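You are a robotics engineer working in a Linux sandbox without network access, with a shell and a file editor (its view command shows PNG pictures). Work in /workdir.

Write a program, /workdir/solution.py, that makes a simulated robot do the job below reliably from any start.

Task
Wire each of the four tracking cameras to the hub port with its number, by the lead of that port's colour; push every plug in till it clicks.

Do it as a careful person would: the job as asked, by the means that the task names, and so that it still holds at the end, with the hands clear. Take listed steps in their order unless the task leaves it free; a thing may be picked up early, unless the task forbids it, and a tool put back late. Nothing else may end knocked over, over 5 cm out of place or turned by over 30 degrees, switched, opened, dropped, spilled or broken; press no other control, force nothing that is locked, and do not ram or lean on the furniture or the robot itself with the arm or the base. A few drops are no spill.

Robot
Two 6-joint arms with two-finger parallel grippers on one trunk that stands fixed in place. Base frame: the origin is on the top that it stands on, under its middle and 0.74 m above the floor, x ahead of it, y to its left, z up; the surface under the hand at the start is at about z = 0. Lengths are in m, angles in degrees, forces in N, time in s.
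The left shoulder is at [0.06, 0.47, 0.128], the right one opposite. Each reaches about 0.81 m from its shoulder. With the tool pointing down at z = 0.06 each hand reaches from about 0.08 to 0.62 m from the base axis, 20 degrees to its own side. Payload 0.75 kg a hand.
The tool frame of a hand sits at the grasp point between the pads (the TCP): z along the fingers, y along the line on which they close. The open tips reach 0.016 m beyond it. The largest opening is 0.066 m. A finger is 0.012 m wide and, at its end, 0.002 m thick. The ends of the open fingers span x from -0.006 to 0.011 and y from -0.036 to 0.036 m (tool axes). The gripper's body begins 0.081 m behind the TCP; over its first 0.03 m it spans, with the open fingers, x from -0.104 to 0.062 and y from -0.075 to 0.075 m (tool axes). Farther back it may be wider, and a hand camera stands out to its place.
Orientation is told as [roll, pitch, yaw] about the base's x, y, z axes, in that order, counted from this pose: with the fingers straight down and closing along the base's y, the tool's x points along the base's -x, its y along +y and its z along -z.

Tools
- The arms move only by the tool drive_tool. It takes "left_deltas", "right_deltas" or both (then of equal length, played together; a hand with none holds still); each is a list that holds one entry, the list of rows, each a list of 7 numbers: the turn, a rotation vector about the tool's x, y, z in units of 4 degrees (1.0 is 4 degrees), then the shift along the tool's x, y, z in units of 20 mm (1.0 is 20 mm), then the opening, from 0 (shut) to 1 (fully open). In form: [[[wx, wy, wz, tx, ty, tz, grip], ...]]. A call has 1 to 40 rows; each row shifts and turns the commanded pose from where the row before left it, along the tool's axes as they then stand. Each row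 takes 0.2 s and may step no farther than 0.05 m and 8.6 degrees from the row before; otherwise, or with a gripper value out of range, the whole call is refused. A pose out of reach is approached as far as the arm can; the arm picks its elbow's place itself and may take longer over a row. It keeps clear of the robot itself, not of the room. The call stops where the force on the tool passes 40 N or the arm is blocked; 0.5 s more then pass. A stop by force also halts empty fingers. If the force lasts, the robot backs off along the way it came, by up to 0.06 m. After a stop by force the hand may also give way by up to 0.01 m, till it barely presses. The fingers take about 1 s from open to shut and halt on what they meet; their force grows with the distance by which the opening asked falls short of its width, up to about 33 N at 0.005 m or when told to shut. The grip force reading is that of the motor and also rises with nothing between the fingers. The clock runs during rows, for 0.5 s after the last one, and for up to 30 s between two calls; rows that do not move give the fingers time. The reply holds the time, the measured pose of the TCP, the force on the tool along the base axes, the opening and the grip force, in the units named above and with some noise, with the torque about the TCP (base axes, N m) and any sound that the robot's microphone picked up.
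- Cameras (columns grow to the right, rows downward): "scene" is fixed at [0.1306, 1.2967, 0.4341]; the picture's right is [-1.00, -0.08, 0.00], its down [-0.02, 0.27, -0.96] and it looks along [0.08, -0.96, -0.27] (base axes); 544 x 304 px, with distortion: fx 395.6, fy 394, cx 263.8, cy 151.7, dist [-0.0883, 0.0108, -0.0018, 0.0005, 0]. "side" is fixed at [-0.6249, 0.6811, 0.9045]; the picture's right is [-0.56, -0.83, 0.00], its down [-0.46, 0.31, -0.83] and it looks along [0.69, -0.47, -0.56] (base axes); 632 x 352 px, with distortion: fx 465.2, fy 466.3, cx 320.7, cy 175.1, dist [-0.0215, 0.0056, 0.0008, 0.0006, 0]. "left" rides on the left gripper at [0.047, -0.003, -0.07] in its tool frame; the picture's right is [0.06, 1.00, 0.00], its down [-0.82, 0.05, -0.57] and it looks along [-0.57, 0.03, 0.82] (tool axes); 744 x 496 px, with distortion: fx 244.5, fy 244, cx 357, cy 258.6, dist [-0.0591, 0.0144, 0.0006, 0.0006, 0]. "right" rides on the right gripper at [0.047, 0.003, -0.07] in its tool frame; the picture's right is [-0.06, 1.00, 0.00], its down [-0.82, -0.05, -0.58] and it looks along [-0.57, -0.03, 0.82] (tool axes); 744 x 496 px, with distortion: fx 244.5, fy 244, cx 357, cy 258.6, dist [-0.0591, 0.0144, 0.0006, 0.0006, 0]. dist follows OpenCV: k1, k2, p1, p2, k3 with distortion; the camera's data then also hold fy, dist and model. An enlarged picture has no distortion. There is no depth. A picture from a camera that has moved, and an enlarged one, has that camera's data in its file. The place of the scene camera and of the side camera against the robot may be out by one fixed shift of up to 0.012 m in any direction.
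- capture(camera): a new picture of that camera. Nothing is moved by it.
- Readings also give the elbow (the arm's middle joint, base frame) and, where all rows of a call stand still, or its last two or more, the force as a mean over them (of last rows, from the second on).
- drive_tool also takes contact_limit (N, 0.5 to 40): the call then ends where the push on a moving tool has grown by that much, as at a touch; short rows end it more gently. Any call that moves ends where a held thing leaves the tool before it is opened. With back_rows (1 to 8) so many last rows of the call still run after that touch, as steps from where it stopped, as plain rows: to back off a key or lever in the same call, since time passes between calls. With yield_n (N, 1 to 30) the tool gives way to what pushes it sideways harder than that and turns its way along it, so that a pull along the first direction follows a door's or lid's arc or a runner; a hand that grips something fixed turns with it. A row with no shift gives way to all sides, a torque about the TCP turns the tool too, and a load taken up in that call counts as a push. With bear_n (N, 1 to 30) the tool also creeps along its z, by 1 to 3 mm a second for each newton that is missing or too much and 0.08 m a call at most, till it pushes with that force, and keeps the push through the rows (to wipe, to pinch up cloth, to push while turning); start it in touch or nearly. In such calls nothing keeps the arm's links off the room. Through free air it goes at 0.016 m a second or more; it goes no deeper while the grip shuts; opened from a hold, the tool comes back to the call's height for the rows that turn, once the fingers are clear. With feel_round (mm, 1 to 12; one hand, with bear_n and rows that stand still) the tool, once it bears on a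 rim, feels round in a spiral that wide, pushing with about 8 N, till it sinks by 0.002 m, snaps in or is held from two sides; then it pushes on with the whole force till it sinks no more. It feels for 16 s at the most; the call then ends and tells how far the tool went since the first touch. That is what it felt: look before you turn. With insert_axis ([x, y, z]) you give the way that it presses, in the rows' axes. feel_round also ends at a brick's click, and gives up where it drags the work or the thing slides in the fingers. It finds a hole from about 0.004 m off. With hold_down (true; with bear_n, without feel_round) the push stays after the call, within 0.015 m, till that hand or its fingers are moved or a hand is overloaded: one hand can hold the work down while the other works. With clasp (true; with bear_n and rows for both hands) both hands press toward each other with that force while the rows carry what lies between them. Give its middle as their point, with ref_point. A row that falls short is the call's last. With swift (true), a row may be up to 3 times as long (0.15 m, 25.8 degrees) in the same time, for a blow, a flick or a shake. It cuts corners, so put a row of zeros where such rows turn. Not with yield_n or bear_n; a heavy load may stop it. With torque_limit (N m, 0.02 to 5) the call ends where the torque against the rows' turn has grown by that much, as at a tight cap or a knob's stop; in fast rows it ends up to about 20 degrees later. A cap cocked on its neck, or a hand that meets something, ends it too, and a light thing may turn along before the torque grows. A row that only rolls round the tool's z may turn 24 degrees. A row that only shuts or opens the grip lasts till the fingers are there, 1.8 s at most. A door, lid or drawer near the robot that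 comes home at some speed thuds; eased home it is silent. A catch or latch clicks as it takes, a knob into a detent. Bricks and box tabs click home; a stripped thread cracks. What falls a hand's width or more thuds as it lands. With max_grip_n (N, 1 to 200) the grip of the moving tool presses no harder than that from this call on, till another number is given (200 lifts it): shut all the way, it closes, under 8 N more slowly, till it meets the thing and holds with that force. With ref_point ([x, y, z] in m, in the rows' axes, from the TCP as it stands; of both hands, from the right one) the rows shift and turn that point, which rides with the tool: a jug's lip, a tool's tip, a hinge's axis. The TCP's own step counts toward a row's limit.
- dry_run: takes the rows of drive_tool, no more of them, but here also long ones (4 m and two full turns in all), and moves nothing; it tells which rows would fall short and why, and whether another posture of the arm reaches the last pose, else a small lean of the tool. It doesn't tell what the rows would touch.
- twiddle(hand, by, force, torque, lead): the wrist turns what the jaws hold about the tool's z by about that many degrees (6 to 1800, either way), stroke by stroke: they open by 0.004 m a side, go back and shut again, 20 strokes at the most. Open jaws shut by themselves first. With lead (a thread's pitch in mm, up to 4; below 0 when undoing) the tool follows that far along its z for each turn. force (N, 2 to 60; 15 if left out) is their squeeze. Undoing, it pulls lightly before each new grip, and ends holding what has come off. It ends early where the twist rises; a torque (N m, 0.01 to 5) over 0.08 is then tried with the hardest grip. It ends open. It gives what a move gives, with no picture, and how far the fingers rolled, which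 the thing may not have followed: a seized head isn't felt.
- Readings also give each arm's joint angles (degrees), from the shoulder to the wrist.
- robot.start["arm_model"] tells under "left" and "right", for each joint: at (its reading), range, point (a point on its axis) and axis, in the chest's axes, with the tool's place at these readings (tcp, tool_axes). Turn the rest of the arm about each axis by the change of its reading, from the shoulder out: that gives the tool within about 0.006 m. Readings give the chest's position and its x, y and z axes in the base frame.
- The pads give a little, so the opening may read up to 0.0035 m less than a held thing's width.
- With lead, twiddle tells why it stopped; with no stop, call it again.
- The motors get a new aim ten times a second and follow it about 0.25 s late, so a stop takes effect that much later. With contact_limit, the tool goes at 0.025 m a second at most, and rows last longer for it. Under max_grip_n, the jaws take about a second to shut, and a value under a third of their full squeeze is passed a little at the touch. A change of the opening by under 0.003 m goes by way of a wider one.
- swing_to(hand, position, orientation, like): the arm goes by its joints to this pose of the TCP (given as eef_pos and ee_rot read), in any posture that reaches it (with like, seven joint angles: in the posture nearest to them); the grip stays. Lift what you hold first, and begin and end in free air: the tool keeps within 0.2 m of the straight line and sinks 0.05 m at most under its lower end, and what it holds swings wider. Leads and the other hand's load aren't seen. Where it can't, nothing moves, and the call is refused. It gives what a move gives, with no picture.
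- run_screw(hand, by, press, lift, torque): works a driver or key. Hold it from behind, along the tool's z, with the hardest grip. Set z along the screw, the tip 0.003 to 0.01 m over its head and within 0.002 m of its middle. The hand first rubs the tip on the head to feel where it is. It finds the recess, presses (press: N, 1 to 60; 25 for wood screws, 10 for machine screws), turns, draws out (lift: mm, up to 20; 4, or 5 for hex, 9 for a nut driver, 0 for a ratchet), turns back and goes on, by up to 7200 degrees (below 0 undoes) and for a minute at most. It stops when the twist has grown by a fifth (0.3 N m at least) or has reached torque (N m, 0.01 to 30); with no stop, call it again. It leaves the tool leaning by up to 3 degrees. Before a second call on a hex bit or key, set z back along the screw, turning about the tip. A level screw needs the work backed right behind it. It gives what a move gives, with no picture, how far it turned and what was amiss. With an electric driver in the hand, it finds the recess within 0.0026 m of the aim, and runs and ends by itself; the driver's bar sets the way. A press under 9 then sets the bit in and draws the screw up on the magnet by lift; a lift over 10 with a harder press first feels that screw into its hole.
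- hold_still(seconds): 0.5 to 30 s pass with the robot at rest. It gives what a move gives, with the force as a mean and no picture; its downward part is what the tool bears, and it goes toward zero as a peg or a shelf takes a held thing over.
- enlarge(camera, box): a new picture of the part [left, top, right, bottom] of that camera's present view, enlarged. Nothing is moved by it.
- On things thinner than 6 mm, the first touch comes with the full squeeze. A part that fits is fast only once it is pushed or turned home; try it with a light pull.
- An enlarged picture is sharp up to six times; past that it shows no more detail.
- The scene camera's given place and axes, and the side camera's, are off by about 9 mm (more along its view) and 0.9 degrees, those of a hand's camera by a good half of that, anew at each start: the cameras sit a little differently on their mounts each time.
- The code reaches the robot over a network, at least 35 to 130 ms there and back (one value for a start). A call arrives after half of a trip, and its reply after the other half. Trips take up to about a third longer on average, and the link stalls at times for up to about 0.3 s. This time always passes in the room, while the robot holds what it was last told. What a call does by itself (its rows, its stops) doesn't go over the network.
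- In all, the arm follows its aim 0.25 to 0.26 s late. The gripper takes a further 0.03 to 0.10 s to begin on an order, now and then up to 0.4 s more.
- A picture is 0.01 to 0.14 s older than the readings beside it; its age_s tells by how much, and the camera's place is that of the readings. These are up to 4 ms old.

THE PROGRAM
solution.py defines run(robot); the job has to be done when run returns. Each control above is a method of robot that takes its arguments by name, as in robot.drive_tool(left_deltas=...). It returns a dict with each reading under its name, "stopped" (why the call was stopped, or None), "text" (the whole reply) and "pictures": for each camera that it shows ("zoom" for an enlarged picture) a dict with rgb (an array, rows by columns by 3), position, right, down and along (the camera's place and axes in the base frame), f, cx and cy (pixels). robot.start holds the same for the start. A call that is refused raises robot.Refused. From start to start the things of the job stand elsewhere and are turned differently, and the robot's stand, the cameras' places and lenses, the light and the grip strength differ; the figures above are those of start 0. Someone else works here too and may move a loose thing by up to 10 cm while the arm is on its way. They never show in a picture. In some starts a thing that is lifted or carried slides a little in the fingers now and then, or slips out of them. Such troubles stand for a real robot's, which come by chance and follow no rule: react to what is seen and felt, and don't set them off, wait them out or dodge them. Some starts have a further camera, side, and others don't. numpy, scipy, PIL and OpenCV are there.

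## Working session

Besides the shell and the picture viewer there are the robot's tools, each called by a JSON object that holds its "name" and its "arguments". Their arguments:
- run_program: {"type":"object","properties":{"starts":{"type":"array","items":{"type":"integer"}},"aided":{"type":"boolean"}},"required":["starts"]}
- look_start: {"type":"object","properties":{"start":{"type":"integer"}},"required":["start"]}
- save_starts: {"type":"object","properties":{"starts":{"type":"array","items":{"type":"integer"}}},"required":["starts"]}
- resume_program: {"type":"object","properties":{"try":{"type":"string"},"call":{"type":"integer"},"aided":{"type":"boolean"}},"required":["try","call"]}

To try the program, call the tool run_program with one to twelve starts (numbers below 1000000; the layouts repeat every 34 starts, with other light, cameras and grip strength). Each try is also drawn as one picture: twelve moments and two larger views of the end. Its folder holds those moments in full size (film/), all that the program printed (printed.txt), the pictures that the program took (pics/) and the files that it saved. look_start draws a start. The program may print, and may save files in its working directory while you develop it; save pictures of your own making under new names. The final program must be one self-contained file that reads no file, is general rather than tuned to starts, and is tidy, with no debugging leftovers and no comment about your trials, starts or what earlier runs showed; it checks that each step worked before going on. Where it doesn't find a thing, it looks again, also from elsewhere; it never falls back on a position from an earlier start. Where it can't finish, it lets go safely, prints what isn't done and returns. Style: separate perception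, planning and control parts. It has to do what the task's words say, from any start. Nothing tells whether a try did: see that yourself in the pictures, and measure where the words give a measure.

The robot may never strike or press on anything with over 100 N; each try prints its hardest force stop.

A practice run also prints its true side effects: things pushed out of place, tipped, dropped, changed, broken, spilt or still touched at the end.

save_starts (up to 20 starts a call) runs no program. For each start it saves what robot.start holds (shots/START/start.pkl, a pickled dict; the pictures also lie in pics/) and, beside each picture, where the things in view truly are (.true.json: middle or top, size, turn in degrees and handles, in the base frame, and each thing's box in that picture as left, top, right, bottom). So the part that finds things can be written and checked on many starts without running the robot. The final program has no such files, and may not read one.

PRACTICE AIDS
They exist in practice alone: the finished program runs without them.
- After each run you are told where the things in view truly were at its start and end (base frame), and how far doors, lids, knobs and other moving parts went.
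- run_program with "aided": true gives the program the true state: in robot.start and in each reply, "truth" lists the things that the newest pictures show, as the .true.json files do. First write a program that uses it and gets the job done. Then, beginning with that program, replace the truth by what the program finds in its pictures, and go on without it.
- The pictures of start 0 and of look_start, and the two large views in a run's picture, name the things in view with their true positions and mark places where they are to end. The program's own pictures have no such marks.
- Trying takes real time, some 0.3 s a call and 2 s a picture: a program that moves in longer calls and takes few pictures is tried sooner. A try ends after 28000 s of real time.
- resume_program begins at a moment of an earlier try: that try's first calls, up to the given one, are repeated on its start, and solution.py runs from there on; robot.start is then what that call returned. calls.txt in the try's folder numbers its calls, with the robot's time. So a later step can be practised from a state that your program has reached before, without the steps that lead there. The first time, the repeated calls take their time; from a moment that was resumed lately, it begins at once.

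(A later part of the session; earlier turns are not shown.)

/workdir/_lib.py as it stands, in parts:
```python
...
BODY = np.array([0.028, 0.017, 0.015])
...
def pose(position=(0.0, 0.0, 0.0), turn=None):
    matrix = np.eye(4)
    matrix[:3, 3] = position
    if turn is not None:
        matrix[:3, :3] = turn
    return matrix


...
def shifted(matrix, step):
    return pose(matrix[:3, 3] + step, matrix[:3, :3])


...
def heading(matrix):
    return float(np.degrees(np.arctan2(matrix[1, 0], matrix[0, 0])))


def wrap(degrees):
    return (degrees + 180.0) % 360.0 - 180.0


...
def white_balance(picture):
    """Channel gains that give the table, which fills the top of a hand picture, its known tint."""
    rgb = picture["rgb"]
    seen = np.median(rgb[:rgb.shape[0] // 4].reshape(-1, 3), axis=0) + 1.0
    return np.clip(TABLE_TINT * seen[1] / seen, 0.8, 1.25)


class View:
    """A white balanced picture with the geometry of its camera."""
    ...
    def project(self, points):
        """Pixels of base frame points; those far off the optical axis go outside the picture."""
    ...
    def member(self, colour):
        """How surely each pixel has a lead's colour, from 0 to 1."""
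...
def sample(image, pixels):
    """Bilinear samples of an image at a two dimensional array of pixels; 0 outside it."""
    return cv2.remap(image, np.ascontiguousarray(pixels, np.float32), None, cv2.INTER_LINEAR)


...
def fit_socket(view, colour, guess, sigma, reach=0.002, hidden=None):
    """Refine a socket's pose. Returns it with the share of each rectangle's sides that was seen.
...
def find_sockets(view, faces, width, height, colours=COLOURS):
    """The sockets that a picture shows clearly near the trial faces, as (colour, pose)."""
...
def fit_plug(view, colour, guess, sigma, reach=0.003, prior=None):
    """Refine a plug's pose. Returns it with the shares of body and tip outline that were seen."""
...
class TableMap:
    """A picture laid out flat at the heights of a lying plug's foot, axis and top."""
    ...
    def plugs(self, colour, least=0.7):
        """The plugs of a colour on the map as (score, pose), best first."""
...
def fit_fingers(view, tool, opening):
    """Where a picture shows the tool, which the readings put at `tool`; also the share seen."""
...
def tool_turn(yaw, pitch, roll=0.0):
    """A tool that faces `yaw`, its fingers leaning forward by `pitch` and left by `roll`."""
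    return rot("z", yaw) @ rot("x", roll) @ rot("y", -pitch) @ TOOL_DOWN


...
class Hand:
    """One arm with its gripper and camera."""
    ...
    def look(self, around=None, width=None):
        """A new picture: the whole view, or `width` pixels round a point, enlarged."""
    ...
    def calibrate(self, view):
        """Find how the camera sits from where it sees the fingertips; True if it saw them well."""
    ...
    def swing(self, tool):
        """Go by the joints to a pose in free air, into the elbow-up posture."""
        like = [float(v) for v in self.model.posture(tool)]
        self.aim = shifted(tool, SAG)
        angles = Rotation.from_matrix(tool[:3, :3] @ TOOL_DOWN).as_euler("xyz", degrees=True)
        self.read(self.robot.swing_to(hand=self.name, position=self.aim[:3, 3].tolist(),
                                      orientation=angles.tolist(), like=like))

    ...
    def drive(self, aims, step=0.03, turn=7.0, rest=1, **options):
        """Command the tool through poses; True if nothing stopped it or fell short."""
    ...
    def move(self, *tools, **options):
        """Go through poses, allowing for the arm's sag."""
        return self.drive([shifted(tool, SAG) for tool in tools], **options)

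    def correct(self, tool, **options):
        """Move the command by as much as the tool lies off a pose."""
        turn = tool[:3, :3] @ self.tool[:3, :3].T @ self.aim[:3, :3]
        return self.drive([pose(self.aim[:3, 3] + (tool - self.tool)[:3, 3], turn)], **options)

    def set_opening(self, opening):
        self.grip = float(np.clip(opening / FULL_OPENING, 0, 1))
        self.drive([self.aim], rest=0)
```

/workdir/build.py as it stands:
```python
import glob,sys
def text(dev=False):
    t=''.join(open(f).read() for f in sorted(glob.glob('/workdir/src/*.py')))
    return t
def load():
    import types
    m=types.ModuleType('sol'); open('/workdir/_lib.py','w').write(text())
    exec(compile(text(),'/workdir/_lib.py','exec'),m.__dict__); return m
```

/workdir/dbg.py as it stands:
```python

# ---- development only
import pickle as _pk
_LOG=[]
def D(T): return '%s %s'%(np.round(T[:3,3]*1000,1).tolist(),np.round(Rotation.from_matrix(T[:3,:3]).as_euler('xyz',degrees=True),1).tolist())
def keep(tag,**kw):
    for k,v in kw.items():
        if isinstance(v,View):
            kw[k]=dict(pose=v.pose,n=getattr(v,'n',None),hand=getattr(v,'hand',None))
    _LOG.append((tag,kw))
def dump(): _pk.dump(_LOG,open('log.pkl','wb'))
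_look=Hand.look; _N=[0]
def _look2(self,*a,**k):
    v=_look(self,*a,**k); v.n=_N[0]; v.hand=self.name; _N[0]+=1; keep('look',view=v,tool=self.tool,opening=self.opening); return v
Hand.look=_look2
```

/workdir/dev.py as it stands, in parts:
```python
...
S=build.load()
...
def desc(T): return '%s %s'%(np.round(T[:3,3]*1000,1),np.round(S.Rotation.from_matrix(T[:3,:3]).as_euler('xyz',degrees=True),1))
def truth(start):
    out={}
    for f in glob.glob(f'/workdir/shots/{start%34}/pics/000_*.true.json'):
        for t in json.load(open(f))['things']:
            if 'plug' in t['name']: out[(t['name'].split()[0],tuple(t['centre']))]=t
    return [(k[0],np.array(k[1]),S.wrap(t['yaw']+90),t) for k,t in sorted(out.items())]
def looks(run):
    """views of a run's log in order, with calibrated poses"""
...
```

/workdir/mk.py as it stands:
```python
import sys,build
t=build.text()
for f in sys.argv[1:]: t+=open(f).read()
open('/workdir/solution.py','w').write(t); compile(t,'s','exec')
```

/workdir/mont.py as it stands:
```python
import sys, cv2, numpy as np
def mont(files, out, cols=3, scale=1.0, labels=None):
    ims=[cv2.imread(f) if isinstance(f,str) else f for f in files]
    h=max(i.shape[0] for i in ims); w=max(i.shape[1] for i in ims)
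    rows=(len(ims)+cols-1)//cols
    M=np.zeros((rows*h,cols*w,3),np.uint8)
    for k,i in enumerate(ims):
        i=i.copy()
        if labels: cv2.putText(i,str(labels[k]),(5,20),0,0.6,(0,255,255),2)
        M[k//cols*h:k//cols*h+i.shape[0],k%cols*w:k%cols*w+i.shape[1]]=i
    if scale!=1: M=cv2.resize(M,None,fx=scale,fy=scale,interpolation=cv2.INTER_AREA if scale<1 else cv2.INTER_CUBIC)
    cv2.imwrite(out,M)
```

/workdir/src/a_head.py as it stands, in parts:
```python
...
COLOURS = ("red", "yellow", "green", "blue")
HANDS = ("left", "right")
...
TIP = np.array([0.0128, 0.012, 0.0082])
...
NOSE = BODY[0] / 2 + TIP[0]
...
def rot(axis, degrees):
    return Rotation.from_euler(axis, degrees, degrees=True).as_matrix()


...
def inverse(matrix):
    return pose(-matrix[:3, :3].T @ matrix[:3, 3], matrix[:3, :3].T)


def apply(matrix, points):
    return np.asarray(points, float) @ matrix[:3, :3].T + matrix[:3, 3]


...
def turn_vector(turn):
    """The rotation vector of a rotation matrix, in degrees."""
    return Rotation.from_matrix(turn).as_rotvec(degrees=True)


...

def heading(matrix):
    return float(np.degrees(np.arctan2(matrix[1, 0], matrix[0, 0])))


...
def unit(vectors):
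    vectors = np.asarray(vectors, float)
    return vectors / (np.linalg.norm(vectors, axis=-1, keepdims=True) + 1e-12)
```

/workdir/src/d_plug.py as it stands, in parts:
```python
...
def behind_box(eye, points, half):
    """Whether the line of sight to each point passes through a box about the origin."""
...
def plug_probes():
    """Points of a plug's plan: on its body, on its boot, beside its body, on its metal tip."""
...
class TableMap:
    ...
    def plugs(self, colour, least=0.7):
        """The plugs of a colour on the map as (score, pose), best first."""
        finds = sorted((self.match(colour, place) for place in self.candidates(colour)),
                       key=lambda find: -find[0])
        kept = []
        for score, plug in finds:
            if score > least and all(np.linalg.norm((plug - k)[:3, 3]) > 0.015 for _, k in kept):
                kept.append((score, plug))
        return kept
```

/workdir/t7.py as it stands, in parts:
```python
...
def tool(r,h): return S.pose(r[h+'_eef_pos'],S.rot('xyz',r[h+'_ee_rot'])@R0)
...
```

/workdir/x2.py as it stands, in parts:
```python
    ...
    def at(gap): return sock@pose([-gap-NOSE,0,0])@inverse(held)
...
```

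View /workdir/v/a.png

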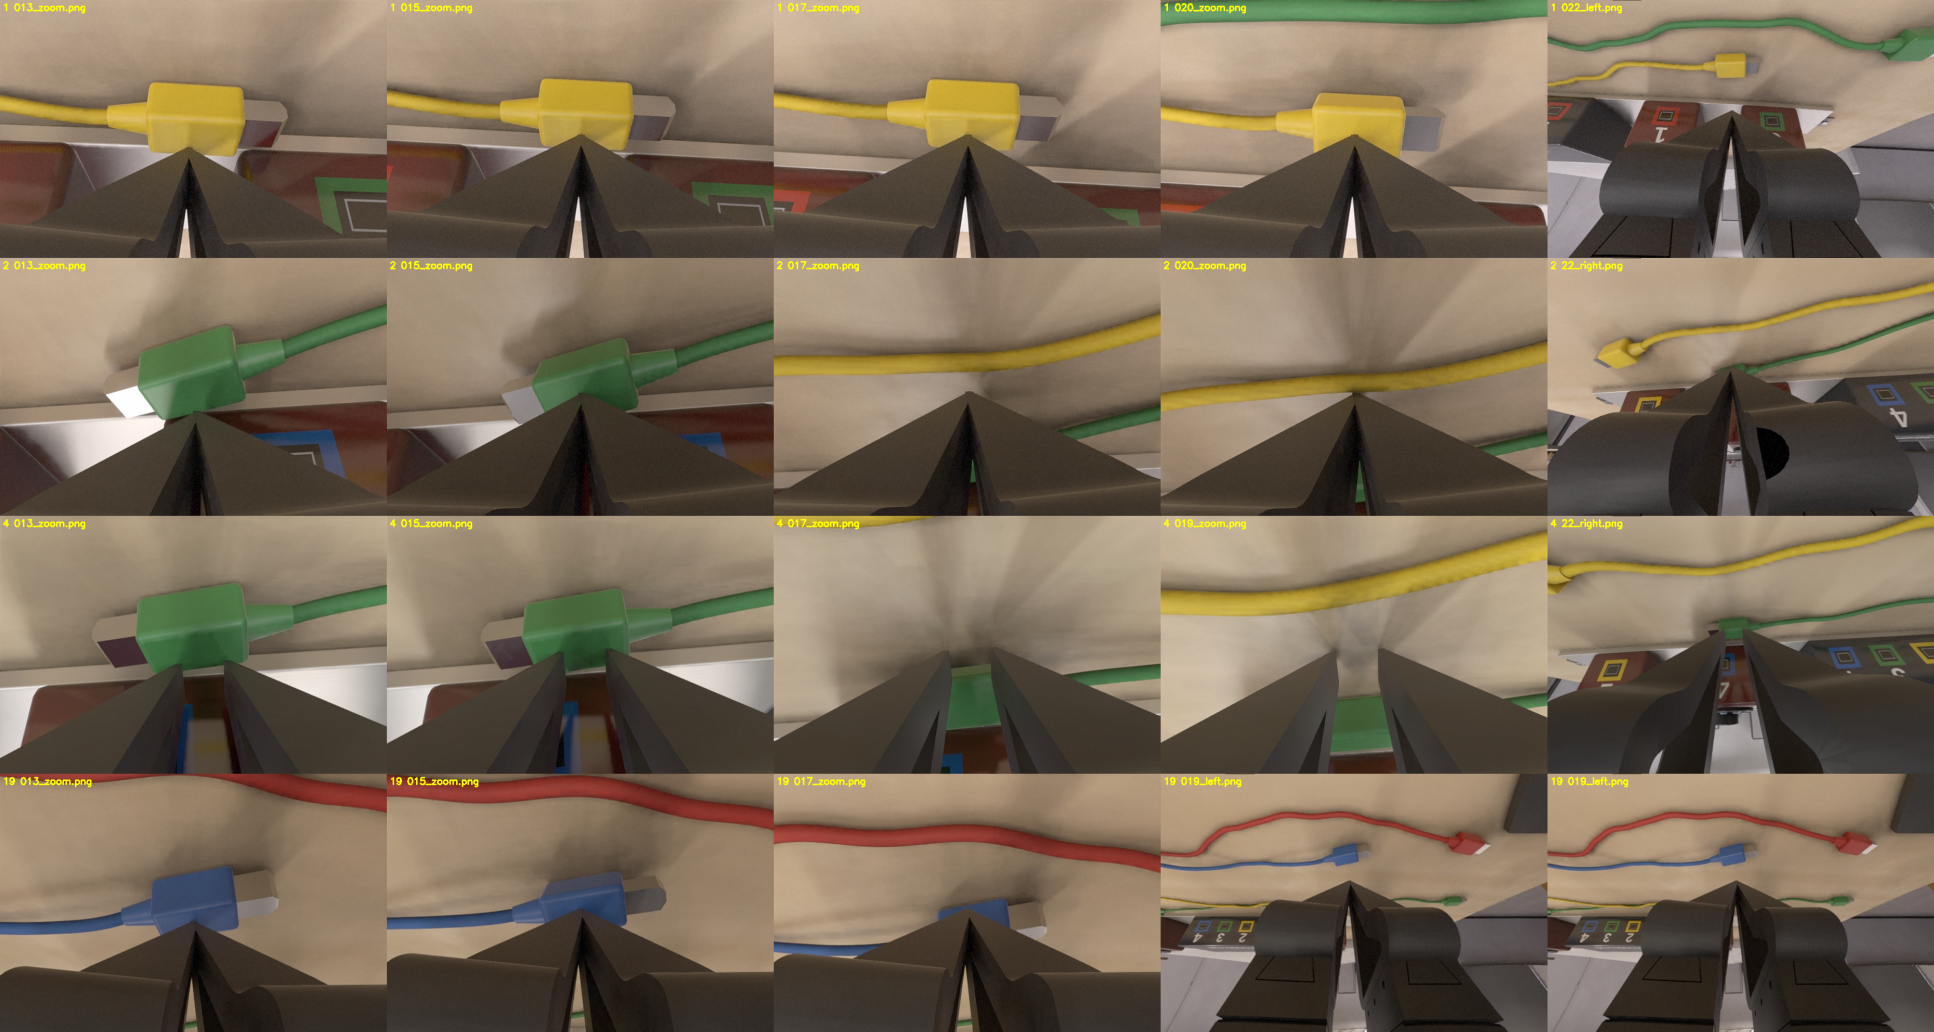

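```bash
cd /workdir && cat > x5.py <<'EOF'
def spot(v,colour,near,rad=0.1):
    f=TableMap(v,pose([near[0],near[1],near[2]-BODY[2]/2]),(rad,rad)).plugs(colour)
    sc,g=f[0]
    p,seen=fit_plug(v,colour,g,[0.02]*3+[4,4,8])
    p,seen=fit_plug(v,colour,p,[0.02]*3+[4,4,8],prior=pose(p[:3,3],g[:3,:3]),reach=0.0015)
    print('  spot',round(sc,2),D(p),np.round(seen,2)); keep('plug',view=v,plug=p,colour=colour)
    return p
def run(robot):
  try:
    T=[t for t in robot.start['truth'] if 'plug' in t['name']] if 'truth' in robot.start else []
    CASES={1:('left','yellow',[0.366,0.263]),2:('right','green',[0.463,-0.272]),4:('right','green',[0.408,-0.179]),19:('left','blue',[0.198,0.265]),8:('right','green',[0.453,-0.372])}
    for k,(name,colour,xy) in CASES.items():
        if any(np.linalg.norm(np.array(t['centre'][:2])-xy)<0.003 for t in T): break
    h=Hand(robot,name)
    h.swing(pose([0.13,0.28*h.side,0.26],tool_turn(0,0)))
    h.drive([h.aim]); v=h.look(); h.calibrate(v)
    pitch=28 if k!=19 else -15
    R=tool_turn(0,pitch); corner=R@np.array([0.003,0,0.0165])
    top=np.array([*xy,0.015])
    h.move(pose(top-corner+[-0.04 if k!=19 else 0,0,0.13],R),pose(top-corner+[-0.04 if k!=19 else 0,0,0.07],R)); v=h.look(); p=spot(v,colour,[*xy,0.008])
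    h.grip=0.038/0.066
    def goal(p,z,back=0):
        R=tool_turn(wrap(heading(p)-90*h.side),pitch)
        return pose(p[:3,3]+[-back,0,0.005+z]-R@np.array([0.003,0,0.0165])+R@np.array([0.001,0,0]),R)
    h.correct(goal(p,0.03,0.01),rest=3); v=h.look(); p=spot(v,colour,p[:3,3],0.05)
    for z in (0.017,0.007): h.correct(goal(p,z),step=0.01); print('off',np.round((h.tool-goal(p,0))[:3,3]*1000,1))
    down=(h.tool[:3,:3].T@[0,0,-1]).tolist(); t=h.reply['time']
    h.drive([h.aim],rest=5,bear_n=2,insert_axis=down); print('touch',h.reply['stopped'],np.round((h.tool-goal(p,0))[:3,3]*1000,1),h.reply[name+'_wrist_force'],round(h.reply['time']-t,1))
    h.look(top,300)
    h.set_opening(0); print('shut',h.opening,np.round((h.tool-goal(p,0))[:3,3]*1000,1),h.reply[name+'_wrist_force']); h.look(top,300)
    h.drive([shifted(h.aim,[-0.015,0,0.03])],step=0.01); print('up',h.opening,h.reply['stopped'],np.round((h.tool-goal(p,0))[:3,3]*1000,1)); h.look(h.tool[:3,3],300)
    if k==19: pitch=42
    h.move(goal(p,0.025,0.08 if k!=19 else 0),step=0.01); print('over',h.opening,np.round((h.tool-goal(p,0))[:3,3]*1000,1))
    h.correct(goal(p,0.003,0.08 if k!=19 else 0),step=0.01); print('down',h.opening,np.round((h.tool-goal(p,0))[:3,3]*1000,1));h.look(h.tool[:3,3],300)
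    h.set_opening(0.04)
    h.move(shifted(h.tool,[0,0,0.06])); h.look()
  finally: dump()
EOF
python3 mk.py dbg.py x5.py
```

```text
(no output)
```

{"name": "run_program", "arguments": {"starts": [1,2,4,19], "aided": true}}

```text
start 1: the program ran to its end; ended at 22 s after 21 calls; force stops 0; side effects: none; picture: runs/013_start1/film.png
truly, at the start (base frame, m): blue lead middle [0.194, -0.16, 0.005]; blue plug middle [0.191, 0.158, 0.008], turned -10.0 degrees; blue plug middle [0.243, -0.477, 0.008], turned -169.0 degrees; red lead middle [0.149, -0.022, 0.003]; red plug middle [0.124, 0.296, 0.008], turned 3.0 degrees; red plug middle [0.166, -0.34, 0.008], turned -177.0 degrees; green lead middle [0.3, 0.088, 0.003]; green plug middle [0.293, 0.409, 0.008], turned 1.0 degrees; green plug middle [0.309, -0.233, 0.008], turned -179.0 degrees; yellow lead middle [0.359, -0.059, 0.003]; yellow plug middle [0.366, 0.263, 0.008], turned -1.0 degrees; yellow plug middle [0.351, -0.38, 0.008], turned 179.0 degrees
truly, at the end (base frame, m): blue lead middle [0.194, -0.16, 0.005]; blue plug middle [0.191, 0.158, 0.008], turned -10.0 degrees; blue plug middle [0.243, -0.477, 0.008], turned -169.0 degrees; red lead middle [0.149, -0.022, 0.003]; red plug middle [0.124, 0.296, 0.008], turned 3.0 degrees; red plug middle [0.166, -0.34, 0.008], turned -177.0 degrees; green lead middle [0.3, 0.088, 0.003]; green plug middle [0.293, 0.409, 0.008], turned 2.0 degrees; green plug middle [0.309, -0.233, 0.008], turned -179.0 degrees; yellow lead middle [0.33, -0.052, 0.004]; yellow plug middle [0.282, 0.265, 0.01], turned 3.0 degrees; yellow plug middle [0.352, -0.371, 0.008], turned 178.0 degrees
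  spot 1.0 [364.4, 269.1, 1.7] [2.5, -1.0, 89.8] [0.86 0.75]
  spot 1.0 [367.5, 270.2, 4.5] [3.8, -0.1, 89.9] [0.88 0.63]
off [-3.6  2.5 14.1]
off [-0.3  0.5  7.4]
touch None [ 2.  -0.8  3.7] [-3.1, 1.3, 3.3] 1.8
shut 0.0265 [3.1 0.3 3.7] [-3.9, 3.9, 5.6]
up 0.0265 None [-9.8  1.2 27.6]
over 0.0265 [-81.    4.2  19.3]
down 0.0265 [-79.5  -0.7   8.3]

start 2: the program ran to its end; ended at 23 s after 21 calls; force stops 0; side effects: none; picture: runs/013_start2/film.png
truly, at the start (base frame, m): blue lead middle [0.208, -0.077, 0.003]; blue plug middle [0.144, 0.238, 0.008], turned 11.0 degrees; blue plug middle [0.272, -0.393, 0.008], turned -169.0 degrees; red lead middle [0.256, -0.085, 0.003]; red plug middle [0.199, 0.232, 0.008], turned 10.0 degrees; red plug middle [0.314, -0.401, 0.008], turned -170.0 degrees; green lead middle [0.395, 0.04, 0.003]; green plug middle [0.384, 0.36, 0.008], turned 0.0 degrees; green plug middle [0.463, -0.272, 0.008], turned -165.0 degrees; yellow lead middle [0.418, -0.055, 0.004]; yellow plug middle [0.411, 0.26, 0.008], turned 11.0 degrees; yellow plug middle [0.418, -0.371, 0.008], turned -176.0 degrees
truly, at the end (base frame, m): blue lead middle [0.208, -0.077, 0.003]; blue plug middle [0.144, 0.238, 0.008], turned 11.0 degrees; blue plug middle [0.272, -0.393, 0.008], turned -169.0 degrees; red lead middle [0.256, -0.085, 0.003]; red plug middle [0.199, 0.232, 0.008], turned 10.0 degrees; red plug middle [0.314, -0.401, 0.008], turned -170.0 degrees; green lead middle [0.381, 0.05, 0.004]; green plug middle [0.384, 0.368, 0.008], turned -5.0 degrees; green plug middle [0.377, -0.272, 0.008], turned -176.0 degrees; yellow lead middle [0.4, -0.055, 0.004]; yellow plug middle [0.411, 0.26, 0.008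], turned 10.0 degrees; yellow plug middle [0.417, -0.368, 0.008], turned -165.0 degrees
  spot 1.0 [461.7, -277.7, 2.2] [-3.8, -1.7, -76.0] [0.78 0.82]
  spot 1.0 [463.6, -277.1, 5.4] [-4.0, -0.2, -75.1] [0.8  0.78]
off [-4.7 -2.2 12.5]
off [ 0.4 -0.   7.8]
touch None [3.2 1.  2.7] [-2.6, -2.2, 5.7] 1.9
shut 0.0267 [4.1 0.3 3. ] [-3.8, -2.2, 5.6]
up 0.0267 None [-9.6 -0.7 24.7]
over 0.0267 [-81.2  -3.7  15.5]
down 0.0267 [-79.2   1.8   8.4]

start 4: the program ran to its end; ended at 21 s after 21 calls; force stops 0; side effects: none; picture: runs/013_start4/film.png
truly, at the start (base frame, m): blue lead middle [0.211, -0.051, 0.003]; blue plug middle [0.186, 0.269, 0.008], turned 4.0 degrees; blue plug middle [0.236, -0.372, 0.008], turned -176.0 degrees; red lead middle [0.263, 0.129, 0.003]; red plug middle [0.279, 0.45, 0.008], turned -3.0 degrees; red plug middle [0.25, -0.192, 0.008], turned 177.0 degrees; green lead middle [0.369, 0.141, 0.003]; green plug middle [0.331, 0.46, 0.008], turned 9.0 degrees; green plug middle [0.408, -0.179, 0.008], turned -173.0 degrees; yellow lead middle [0.327, 0.017, 0.003]; yellow plug middle [0.3, 0.336, 0.008], turned 12.0 degrees; yellow plug middle [0.331, -0.304, 0.008], turned -180.0 degrees
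truly, at the end (base frame, m): blue lead middle [0.211, -0.051, 0.003]; blue plug middle [0.186, 0.269, 0.008], turned 4.0 degrees; blue plug middle [0.236, -0.372, 0.008], turned -176.0 degrees; red lead middle [0.263, 0.129, 0.003]; red plug middle [0.279, 0.45, 0.008], turned -3.0 degrees; red plug middle [0.25, -0.192, 0.008], turned 177.0 degrees; green lead middle [0.343, 0.141, 0.004]; green plug middle [0.331, 0.459, 0.008], turned 9.0 degrees; green plug middle [0.324, -0.179, 0.008], turned -179.0 degrees; yellow lead middle [0.327, 0.017, 0.003]; yellow plug middle [0.3, 0.336, 0.008], turned 12.0 degrees; yellow plug middle [0.331, -0.304, 0.008], turned -180.0 degrees
  spot 1.0 [410.6, -187.7, 2.7] [-0.5, 0.4, -82.9] [0.88 0.7 ]
  spot 1.0 [411.8, -186.3, 5.5] [-3.3, 0.4, -83.6] [0.82 0.8 ]
off [-3.5 -4.2 11.7]
off [ 1.4 -0.5  6.6]
touch None [3.8 1.8 2.7] [-0.9, -3.3, 5.5] 1.8
shut 0.0268 [4.4 1.2 3.1] [-3.9, -4.8, 4.4]
up 0.0268 None [-8.6  1.1 23.9]
over 0.0268 [-78.8  -2.3  13.5]
down 0.0268 [-79.4   1.4  10.8]

start 19: the program ran to its end; ended at 22 s after 21 calls; force stops 0; side effects: none; picture: runs/013_start19/film.png
truly, at the start (base frame, m): blue lead middle [0.182, -0.049, 0.011]; blue plug middle [0.198, 0.265, 0.009], turned -77.0 degrees; blue plug middle [0.152, -0.361, 0.009], turned -3.0 degrees; red lead middle [0.182, 0.079, 0.003]; red plug middle [0.177, 0.397, 0.008], turned -7.0 degrees; red plug middle [0.184, -0.24, 0.008], turned 174.0 degrees; green lead middle [0.334, 0.17, 0.003]; green plug middle [0.303, 0.487, 0.008], turned 6.0 degrees; green plug middle [0.351, -0.149, 0.008], turned -177.0 degrees; yellow lead middle [0.307, -0.098, 0.004]; yellow plug middle [0.321, 0.223, 0.008],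 turned 3.0 degrees; yellow plug middle [0.28, -0.417, 0.008], turned 175.0 degrees
truly, at the end (base frame, m): blue lead middle [0.177, -0.049, 0.004]; blue plug middle [0.224, 0.266, 0.008], turned 0.0 degrees; blue plug middle [0.142, -0.365, 0.008], turned -173.0 degrees; red lead middle [0.182, 0.079, 0.003]; red plug middle [0.177, 0.397, 0.008], turned -7.0 degrees; red plug middle [0.184, -0.24, 0.008], turned 174.0 degrees; green lead middle [0.334, 0.17, 0.003]; green plug middle [0.303, 0.487, 0.008], turned 6.0 degrees; green plug middle [0.351, -0.149, 0.008], turned -177.0 degrees; yellow lead middle [0.307, -0.098, 0.004]; yellow plug middle [0.321, 0.223, 0.008], turned 3.0 degrees; yellow plug middle [0.28, -0.417, 0.008], turned 175.0 degrees
  spot 1.0 [195.7, 253.2, -19.9] [-0.4, 0.6, 104.2] [0.79 0.27]
  spot 0.93 [197.8, 259.7, -3.7] [4.4, 7.7, 108.1] [0.62 0.43]
off [-4.9 -0.1 14. ]
off [-3.6 -0.3 12.5]
touch None [-2.3  0.9 12.9] [-5.2, 1.3, 4.4] 1.9
shut 0.0283 [-1.1  0.  13.7] [-3.2, -0.1, 9.5]
up 0.0283 None [-11.9   4.6  38.3]
over 0.0279 [ 0.5  1.6 34.4]
down 0.0279 [-0.1  1.3  2.7]
```

```bash
cd /workdir && python3 -c "
from dev import *
ims=[];labs=[]
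for st in (1,2,19):
    fs=sorted(glob.glob(f'runs/013_start{st}/pics/0*.png'))
    fs=[f for f in fs if '/000' not in f][2:]
    fs=[fs[i] for i in (0,1,2,4,5)]
    for f in fs: ims.append(cv2.resize((255*(cv2.imread(f)/255)**0.7).astype(np.uint8),(744,496))); labs.append(f'{st} '+f[-12:])
mont(ims,'v/a.png',5,0.5,labs)
"
```

```text
(no output)
```

View /workdir/v/a.png

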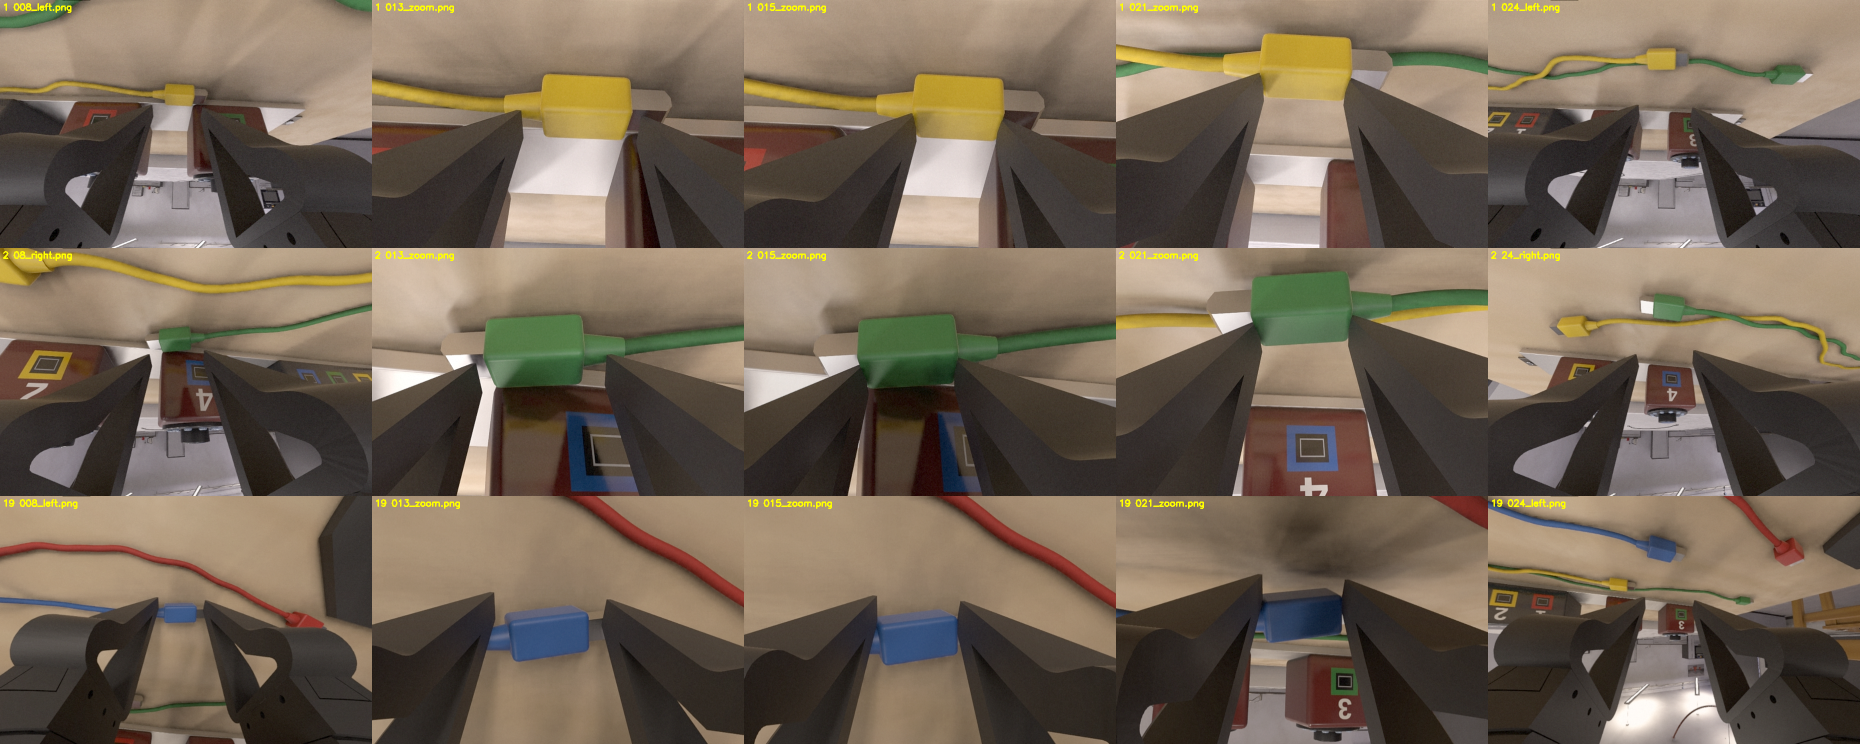

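```bash
cd /workdir && cat >> src/d_plug.py <<'EOF'
def on_side(plug):
    """Whether a plug lies on its narrow side."""
    return abs(plug[2, 1]) > abs(plug[2, 2])


def measure_lying(view, colour, guess, was_on_side):
    """A lying plug fitted both flat and on its side: the better pose and how much of it was seen."""
    fits = []
    for roll in (0, 90):
        start = guess @ pose(turn=rot("x", roll))
        plug, _ = fit_plug(view, colour, start, [0.012] * 3 + [6] * 3)
        plug, seen = fit_plug(view, colour, plug, [0.012] * 3 + [6] * 3, 0.0015, start)
        fits.append((np.mean(seen) + 0.08 * (on_side(plug) == was_on_side), plug, seen[0]))
    return max(fits, key=lambda fit: fit[0])[1:]


def measure_held(view, colour, guess):
    """The pose of a plug between the fingers, searched widely if it has slid; or None."""
    near = [(0, 0, 0), (0.003, 0, 0), (-0.003, 0, 0), (0, 0.003, 0), (0, -0.003, 0)]
    wide = itertools.product((-0.007, 0, 0.007), (-0.005, 0, 0.005), (-14, 0, 14))
    fits = []
    for starts, least in ((near, 0.8), (wide, 0.6)):
        fits += [fit_plug(view, colour, guess @ pose((x, 0, z), rot("y", pitch)),
                          [0.005, 0.002, 0.005, 2, 6, 2]) for x, z, pitch in starts]
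        plug, seen = max(fits, key=lambda fit: 2 * fit[1][0] + fit[1][1])
        if (2 * seen[0] + seen[1]) / 3 > least:
            return plug
    return None


def hidden_by_hand(view, plug):
    """A test of which points a held plug and the fingers beside it cover."""
    to_plug = inverse(plug)
    eye = apply(to_plug, view.eye)
    tip = np.array([NOSE - TIP[0] / 2, 0, 0])

    def hidden(points):
        points = apply(to_plug, points)
        between_fingers = eye[1] + (points[:, 1] - eye[1]) * eye[0] / (eye[0] - points[:, 0])
        return (behind_box(eye, points, BODY / 2 + 0.001)
                | behind_box(eye - tip, points - tip, TIP / 2 + 0.001)
                | (np.abs(between_fingers) > BODY[1] / 2 - 0.0007))

    return hidden


def colour_share(view, colours, points):
    """The share of the points at which a picture shows one of the colours."""
    pixels = view.project(points)[None]
    return float(np.mean(np.max([sample(view.member(c), pixels) for c in colours], axis=0) > 0.5))


def surroundings(view, colour, plug):
    """Whether another lead lies across a plug, and whether any lies where the fingers go."""
    level = pose(plug[:3, 3], rot("z", heading(plug)))
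    along = np.arange(-0.012, 0.0121, 0.002)
    top = [(x, y, 0.009) for x in np.arange(-0.012, 0.024, 0.002) for y in (-0.004, 0, 0.004)]
    beside = [(x, side * y, -0.005) for x in along for y in np.arange(0.012, 0.02, 0.002)
              for side in (-1, 1)]
    others = [c for c in COLOURS if c != colour]
    return (colour_share(view, others, apply(level, top)) > 0.06,
            colour_share(view, others, apply(level, beside)) > 0.03)


def sits_in_socket(view, colour, socket):
    """Whether a picture shows a plug of the colour standing out from a socket, or close by it."""
    body, boot, beside, _ = plug_probes()
    shifts = np.array(list(itertools.product(*[np.arange(-0.02, 0.0201, 0.002)] * 2)))
    score = np.zeros(len(shifts))
    for probe, height, weight in ((body, 0.004, 0.75), (boot[:4], 0, 0.25),
                                  (beside[beside[:, 0] < 0], 0, -0.6)):
        places = probe + shifts[:, None] - (BODY[0] / 2, 0)
        points = np.dstack([places, np.full(places.shape[:2], height)])
        score += weight * sample(view.member(colour), view.project(apply(socket, points))).mean(axis=1)
    return score.max() > 0.72


EOF
python3 - <<'EOF'
import re
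p='/workdir/src/d_plug.py'; t=open(p).read()
t=t.replace('''        return kept


def on_side''','''        return kept

    def clutter(self, colour):
        """Base frame places, a few millimetres apart, where leads of other colours lie."""
        mask = np.max([self.layers[c][0] for c in COLOURS if c != colour], axis=0) > 0.5
        places = np.argwhere(mask[::3, ::3])[:, ::-1] * 3 * self.STEP - self.half
        return apply(self.table, np.c_[places, np.zeros(len(places))])[:, :2]


def on_side''')
open(p,'w').write(t)
EOF
cat > src/f_reach.py <<'EOF'
# ======================================================================== planning

TOOL_DOWN = np.diag([-1.0, 1.0, -1.0])
UP = np.array([0.0, 0.0, 1.0])


def tool_turn(yaw, pitch, roll=0.0):
    """A tool that faces `yaw`, its fingers leaning forward by `pitch` and left by `roll`."""
    return Rotation.from_euler("ZXY", (yaw, roll, -pitch), degrees=True).as_matrix() @ TOOL_DOWN


def tool_angles(tool):
    yaw, roll, pitch = Rotation.from_matrix(tool[:3, :3] @ TOOL_DOWN).as_euler("ZXY", degrees=True)
    return np.array([yaw, -pitch, roll])


class ArmModel:
    """Which poses an arm reaches with its elbow up and room to spare in every joint."""

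    JOINTS = [0, 1, 3, 4, 5, 6]
    SPARE_REACH, SPARE_ANGLE, LEAST_WRIST_BEND = 0.022, 6.0, 18.0

    def __init__(self, start, name):
        self.name = name
        model = start["arm_model"][name]
        chest = pose(start["chest position"], np.array(start["chest axes"]).T)
        self.at, self.limits = np.array(model["at"]), np.array(model["range"])
        self.points = apply(chest, model["point"])
        self.axes = unit(np.array(model["axis"]) @ chest[:3, :3].T)
        self.tool = chest @ pose(model["tcp"], np.array(model["tool_axes"]).T)
        self.shoulder, elbow, wrist = self.points[[1, 3, 5]]
        self.wrist = apply(inverse(self.tool), wrist)
        self.reach = (np.linalg.norm(elbow - self.shoulder) + np.linalg.norm(wrist - elbow)
                      - self.SPARE_REACH)

    def forward(self, joints):
        """The tool's pose at these joint angles, and its Jacobian."""
        chain, axes, points = np.eye(4), [], []
        for j in self.JOINTS:
            axes.append(chain[:3, :3] @ self.axes[j])
            points.append(apply(chain, self.points[j]))
            turn = cv2.Rodrigues(self.axes[j] * np.radians(joints[j] - self.at[j]))[0]
            chain = chain @ pose(self.points[j] - turn @ self.points[j], turn)
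        tool = chain @ self.tool
        return tool, np.vstack([np.cross(axes, tool[:3, 3] - points).T, np.transpose(axes)])

    def bearing(self, tool):
        way = apply(tool, self.wrist) - self.shoulder
        return float(np.degrees(np.arctan2(way[1], way[0])))

    def angles(self, tool):
        """Yaw, pitch and roll of a tool, the yaw counted so that the last joint does not wrap."""
        angles, bearing = tool_angles(tool), self.bearing(tool)
        angles[0] = bearing + wrap(angles[0] - bearing)
        return angles

    def spare_reach(self, tool):
        return self.reach - np.linalg.norm(apply(tool, self.wrist) - self.shoulder)

    def posture(self, tool):
        """Joint angles that give this tool pose, or None."""
        if self.spare_reach(tool) < 0:
            return None
        sense, bearing = self.axes[0, 2], self.bearing(tool)
        joints = np.array([sense * bearing, 0, 0, 100, 0, 70,
                           sense * wrap(bearing - tool_angles(tool)[0])], float)
        for _ in range(25):
            reached, jacobian = self.forward(joints)
            error = np.r_[(tool - reached)[:3, 3],
                          np.radians(turn_vector(tool[:3, :3] @ reached[:3, :3].T))]
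            if np.linalg.norm(error) < 1e-3:
                room = np.minimum(joints - self.limits[:, 0], self.limits[:, 1] - joints)
                fits = room[self.JOINTS].min() > self.SPARE_ANGLE and joints[3] > 30
                return joints if fits and joints[5] > self.LEAST_WRIST_BEND else None
            step = np.linalg.solve(jacobian.T @ jacobian + 1e-5 * np.eye(6), jacobian.T @ error)
            joints[self.JOINTS] += np.degrees(step * min(1.0, 0.5 / np.abs(step).max()))
        return None

    def reaches(self, *tools, spare=0.0):
        return (all(self.spare_reach(tool) >= spare for tool in tools)
                and all(self.posture(tool) is not None for tool in tools))

    def drawn_in(self, tool):
        """A pose moved level toward the shoulder, if need be, until it is within reach."""
        way = unit((self.shoulder - apply(tool, self.wrist)) * (1, 1, 0))
        for _ in range(40):
            if self.spare_reach(tool) < 0:
                tool = shifted(tool, 0.005 * way)
        return tool

    def between(self, start, end, step, turn):
        """Poses evenly spaced along the straight way from `start`, ending at `end`."""
        angles = self.angles(start), self.angles(end)
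        count = max(1, int(np.ceil(max(distance(start, end) / step,
                                       np.linalg.norm(angles[1] - angles[0]) / turn))))
        return [pose(place, tool_turn(*turns)) for place, turns in
                zip(np.linspace(start[:3, 3], end[:3, 3], count + 1), np.linspace(*angles, count + 1))][1:]

    def route(self, start, goal, height, keep_off=None):
        """Poses that rise to `height`, cross over round the arm's own foot and sink to `goal`.

        `keep_off` moves a pose of the crossing away from the rail.
        """
        ends = [shifted(tool, max(height - tool[2, 3], 0) * UP) for tool in (start, goal)]
        if keep_off is not None:
            ends = [keep_off(tool) for tool in ends]
        radius = min(0.22, *(np.linalg.norm((tool[:3, 3] - self.shoulder)[:2]) for tool in ends))
        way = []
        for tool in ends[:1] + self.between(*ends, 0.036, 6.5):
            out = (tool[:3, 3] - self.shoulder) * (1, 1, 0)
            way.append(self.drawn_in(shifted(tool, max(radius - np.linalg.norm(out), 0) * unit(out))))
        return way + [goal]


EOF
cat > src/g_room.py <<'EOF'
# ------------------------------------------------------------------------ the things on the table

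class Socket:
    """A socket: where it roughly is, and where each hand has seen it from close by."""

    def __init__(self, colour, rough):
        self.colour, self.rough = colour, rough
        self.close = {}
        self.filled, self.tries = False, 0

    def level(self, name):
        """Its pose for a hand, upright and square to the rail."""
        return pose(self.close.get(name, self.rough)[:3, 3], self.rough[:3, :3])


class Plug:
    """A loose plug as last seen."""

    def __init__(self, colour, place, score):
        self.colour, self.pose, self.score = colour, place, score
        self.covered = self.crowded = False


class Rail:
    """The row of cameras and the hub, put together from pictures of their sockets."""

    def __init__(self, pictures):
        """`pictures` holds, for each picture, its camera's place and its (colour, pose) finds."""
        groups = [np.array([socket[:3, 3] for _, socket in finds]) for _, finds in pictures]
        spread = np.vstack([group - group.mean(axis=0) for group in groups])
        slope = spread[:, 0] @ spread[:, 1] / (spread[:, 1] @ spread[:, 1] + 1e-3)
        turn = rot("z", -np.degrees(np.arctan(slope)))
        self.frame = pose(np.vstack(groups).mean(axis=0), turn)
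        self.sockets = []
        for _, colour, place in sorted((np.linalg.norm(socket[:3, 3] - eye), colour, tuple(socket[:3, 3]))
                                       for eye, finds in pictures for colour, socket in finds):
            known = self.of(colour)
            if len(known) < 2 and all(abs(s.rough[1, 3] - place[1]) > 0.07 for s in known):
                self.sockets.append(Socket(colour, pose(place, turn)))

    def of(self, colour):
        return sorted((s for s in self.sockets if s.colour == colour), key=lambda s: s.rough[1, 3])

    def gap(self, points):
        """How far points lie in front of the sockets."""
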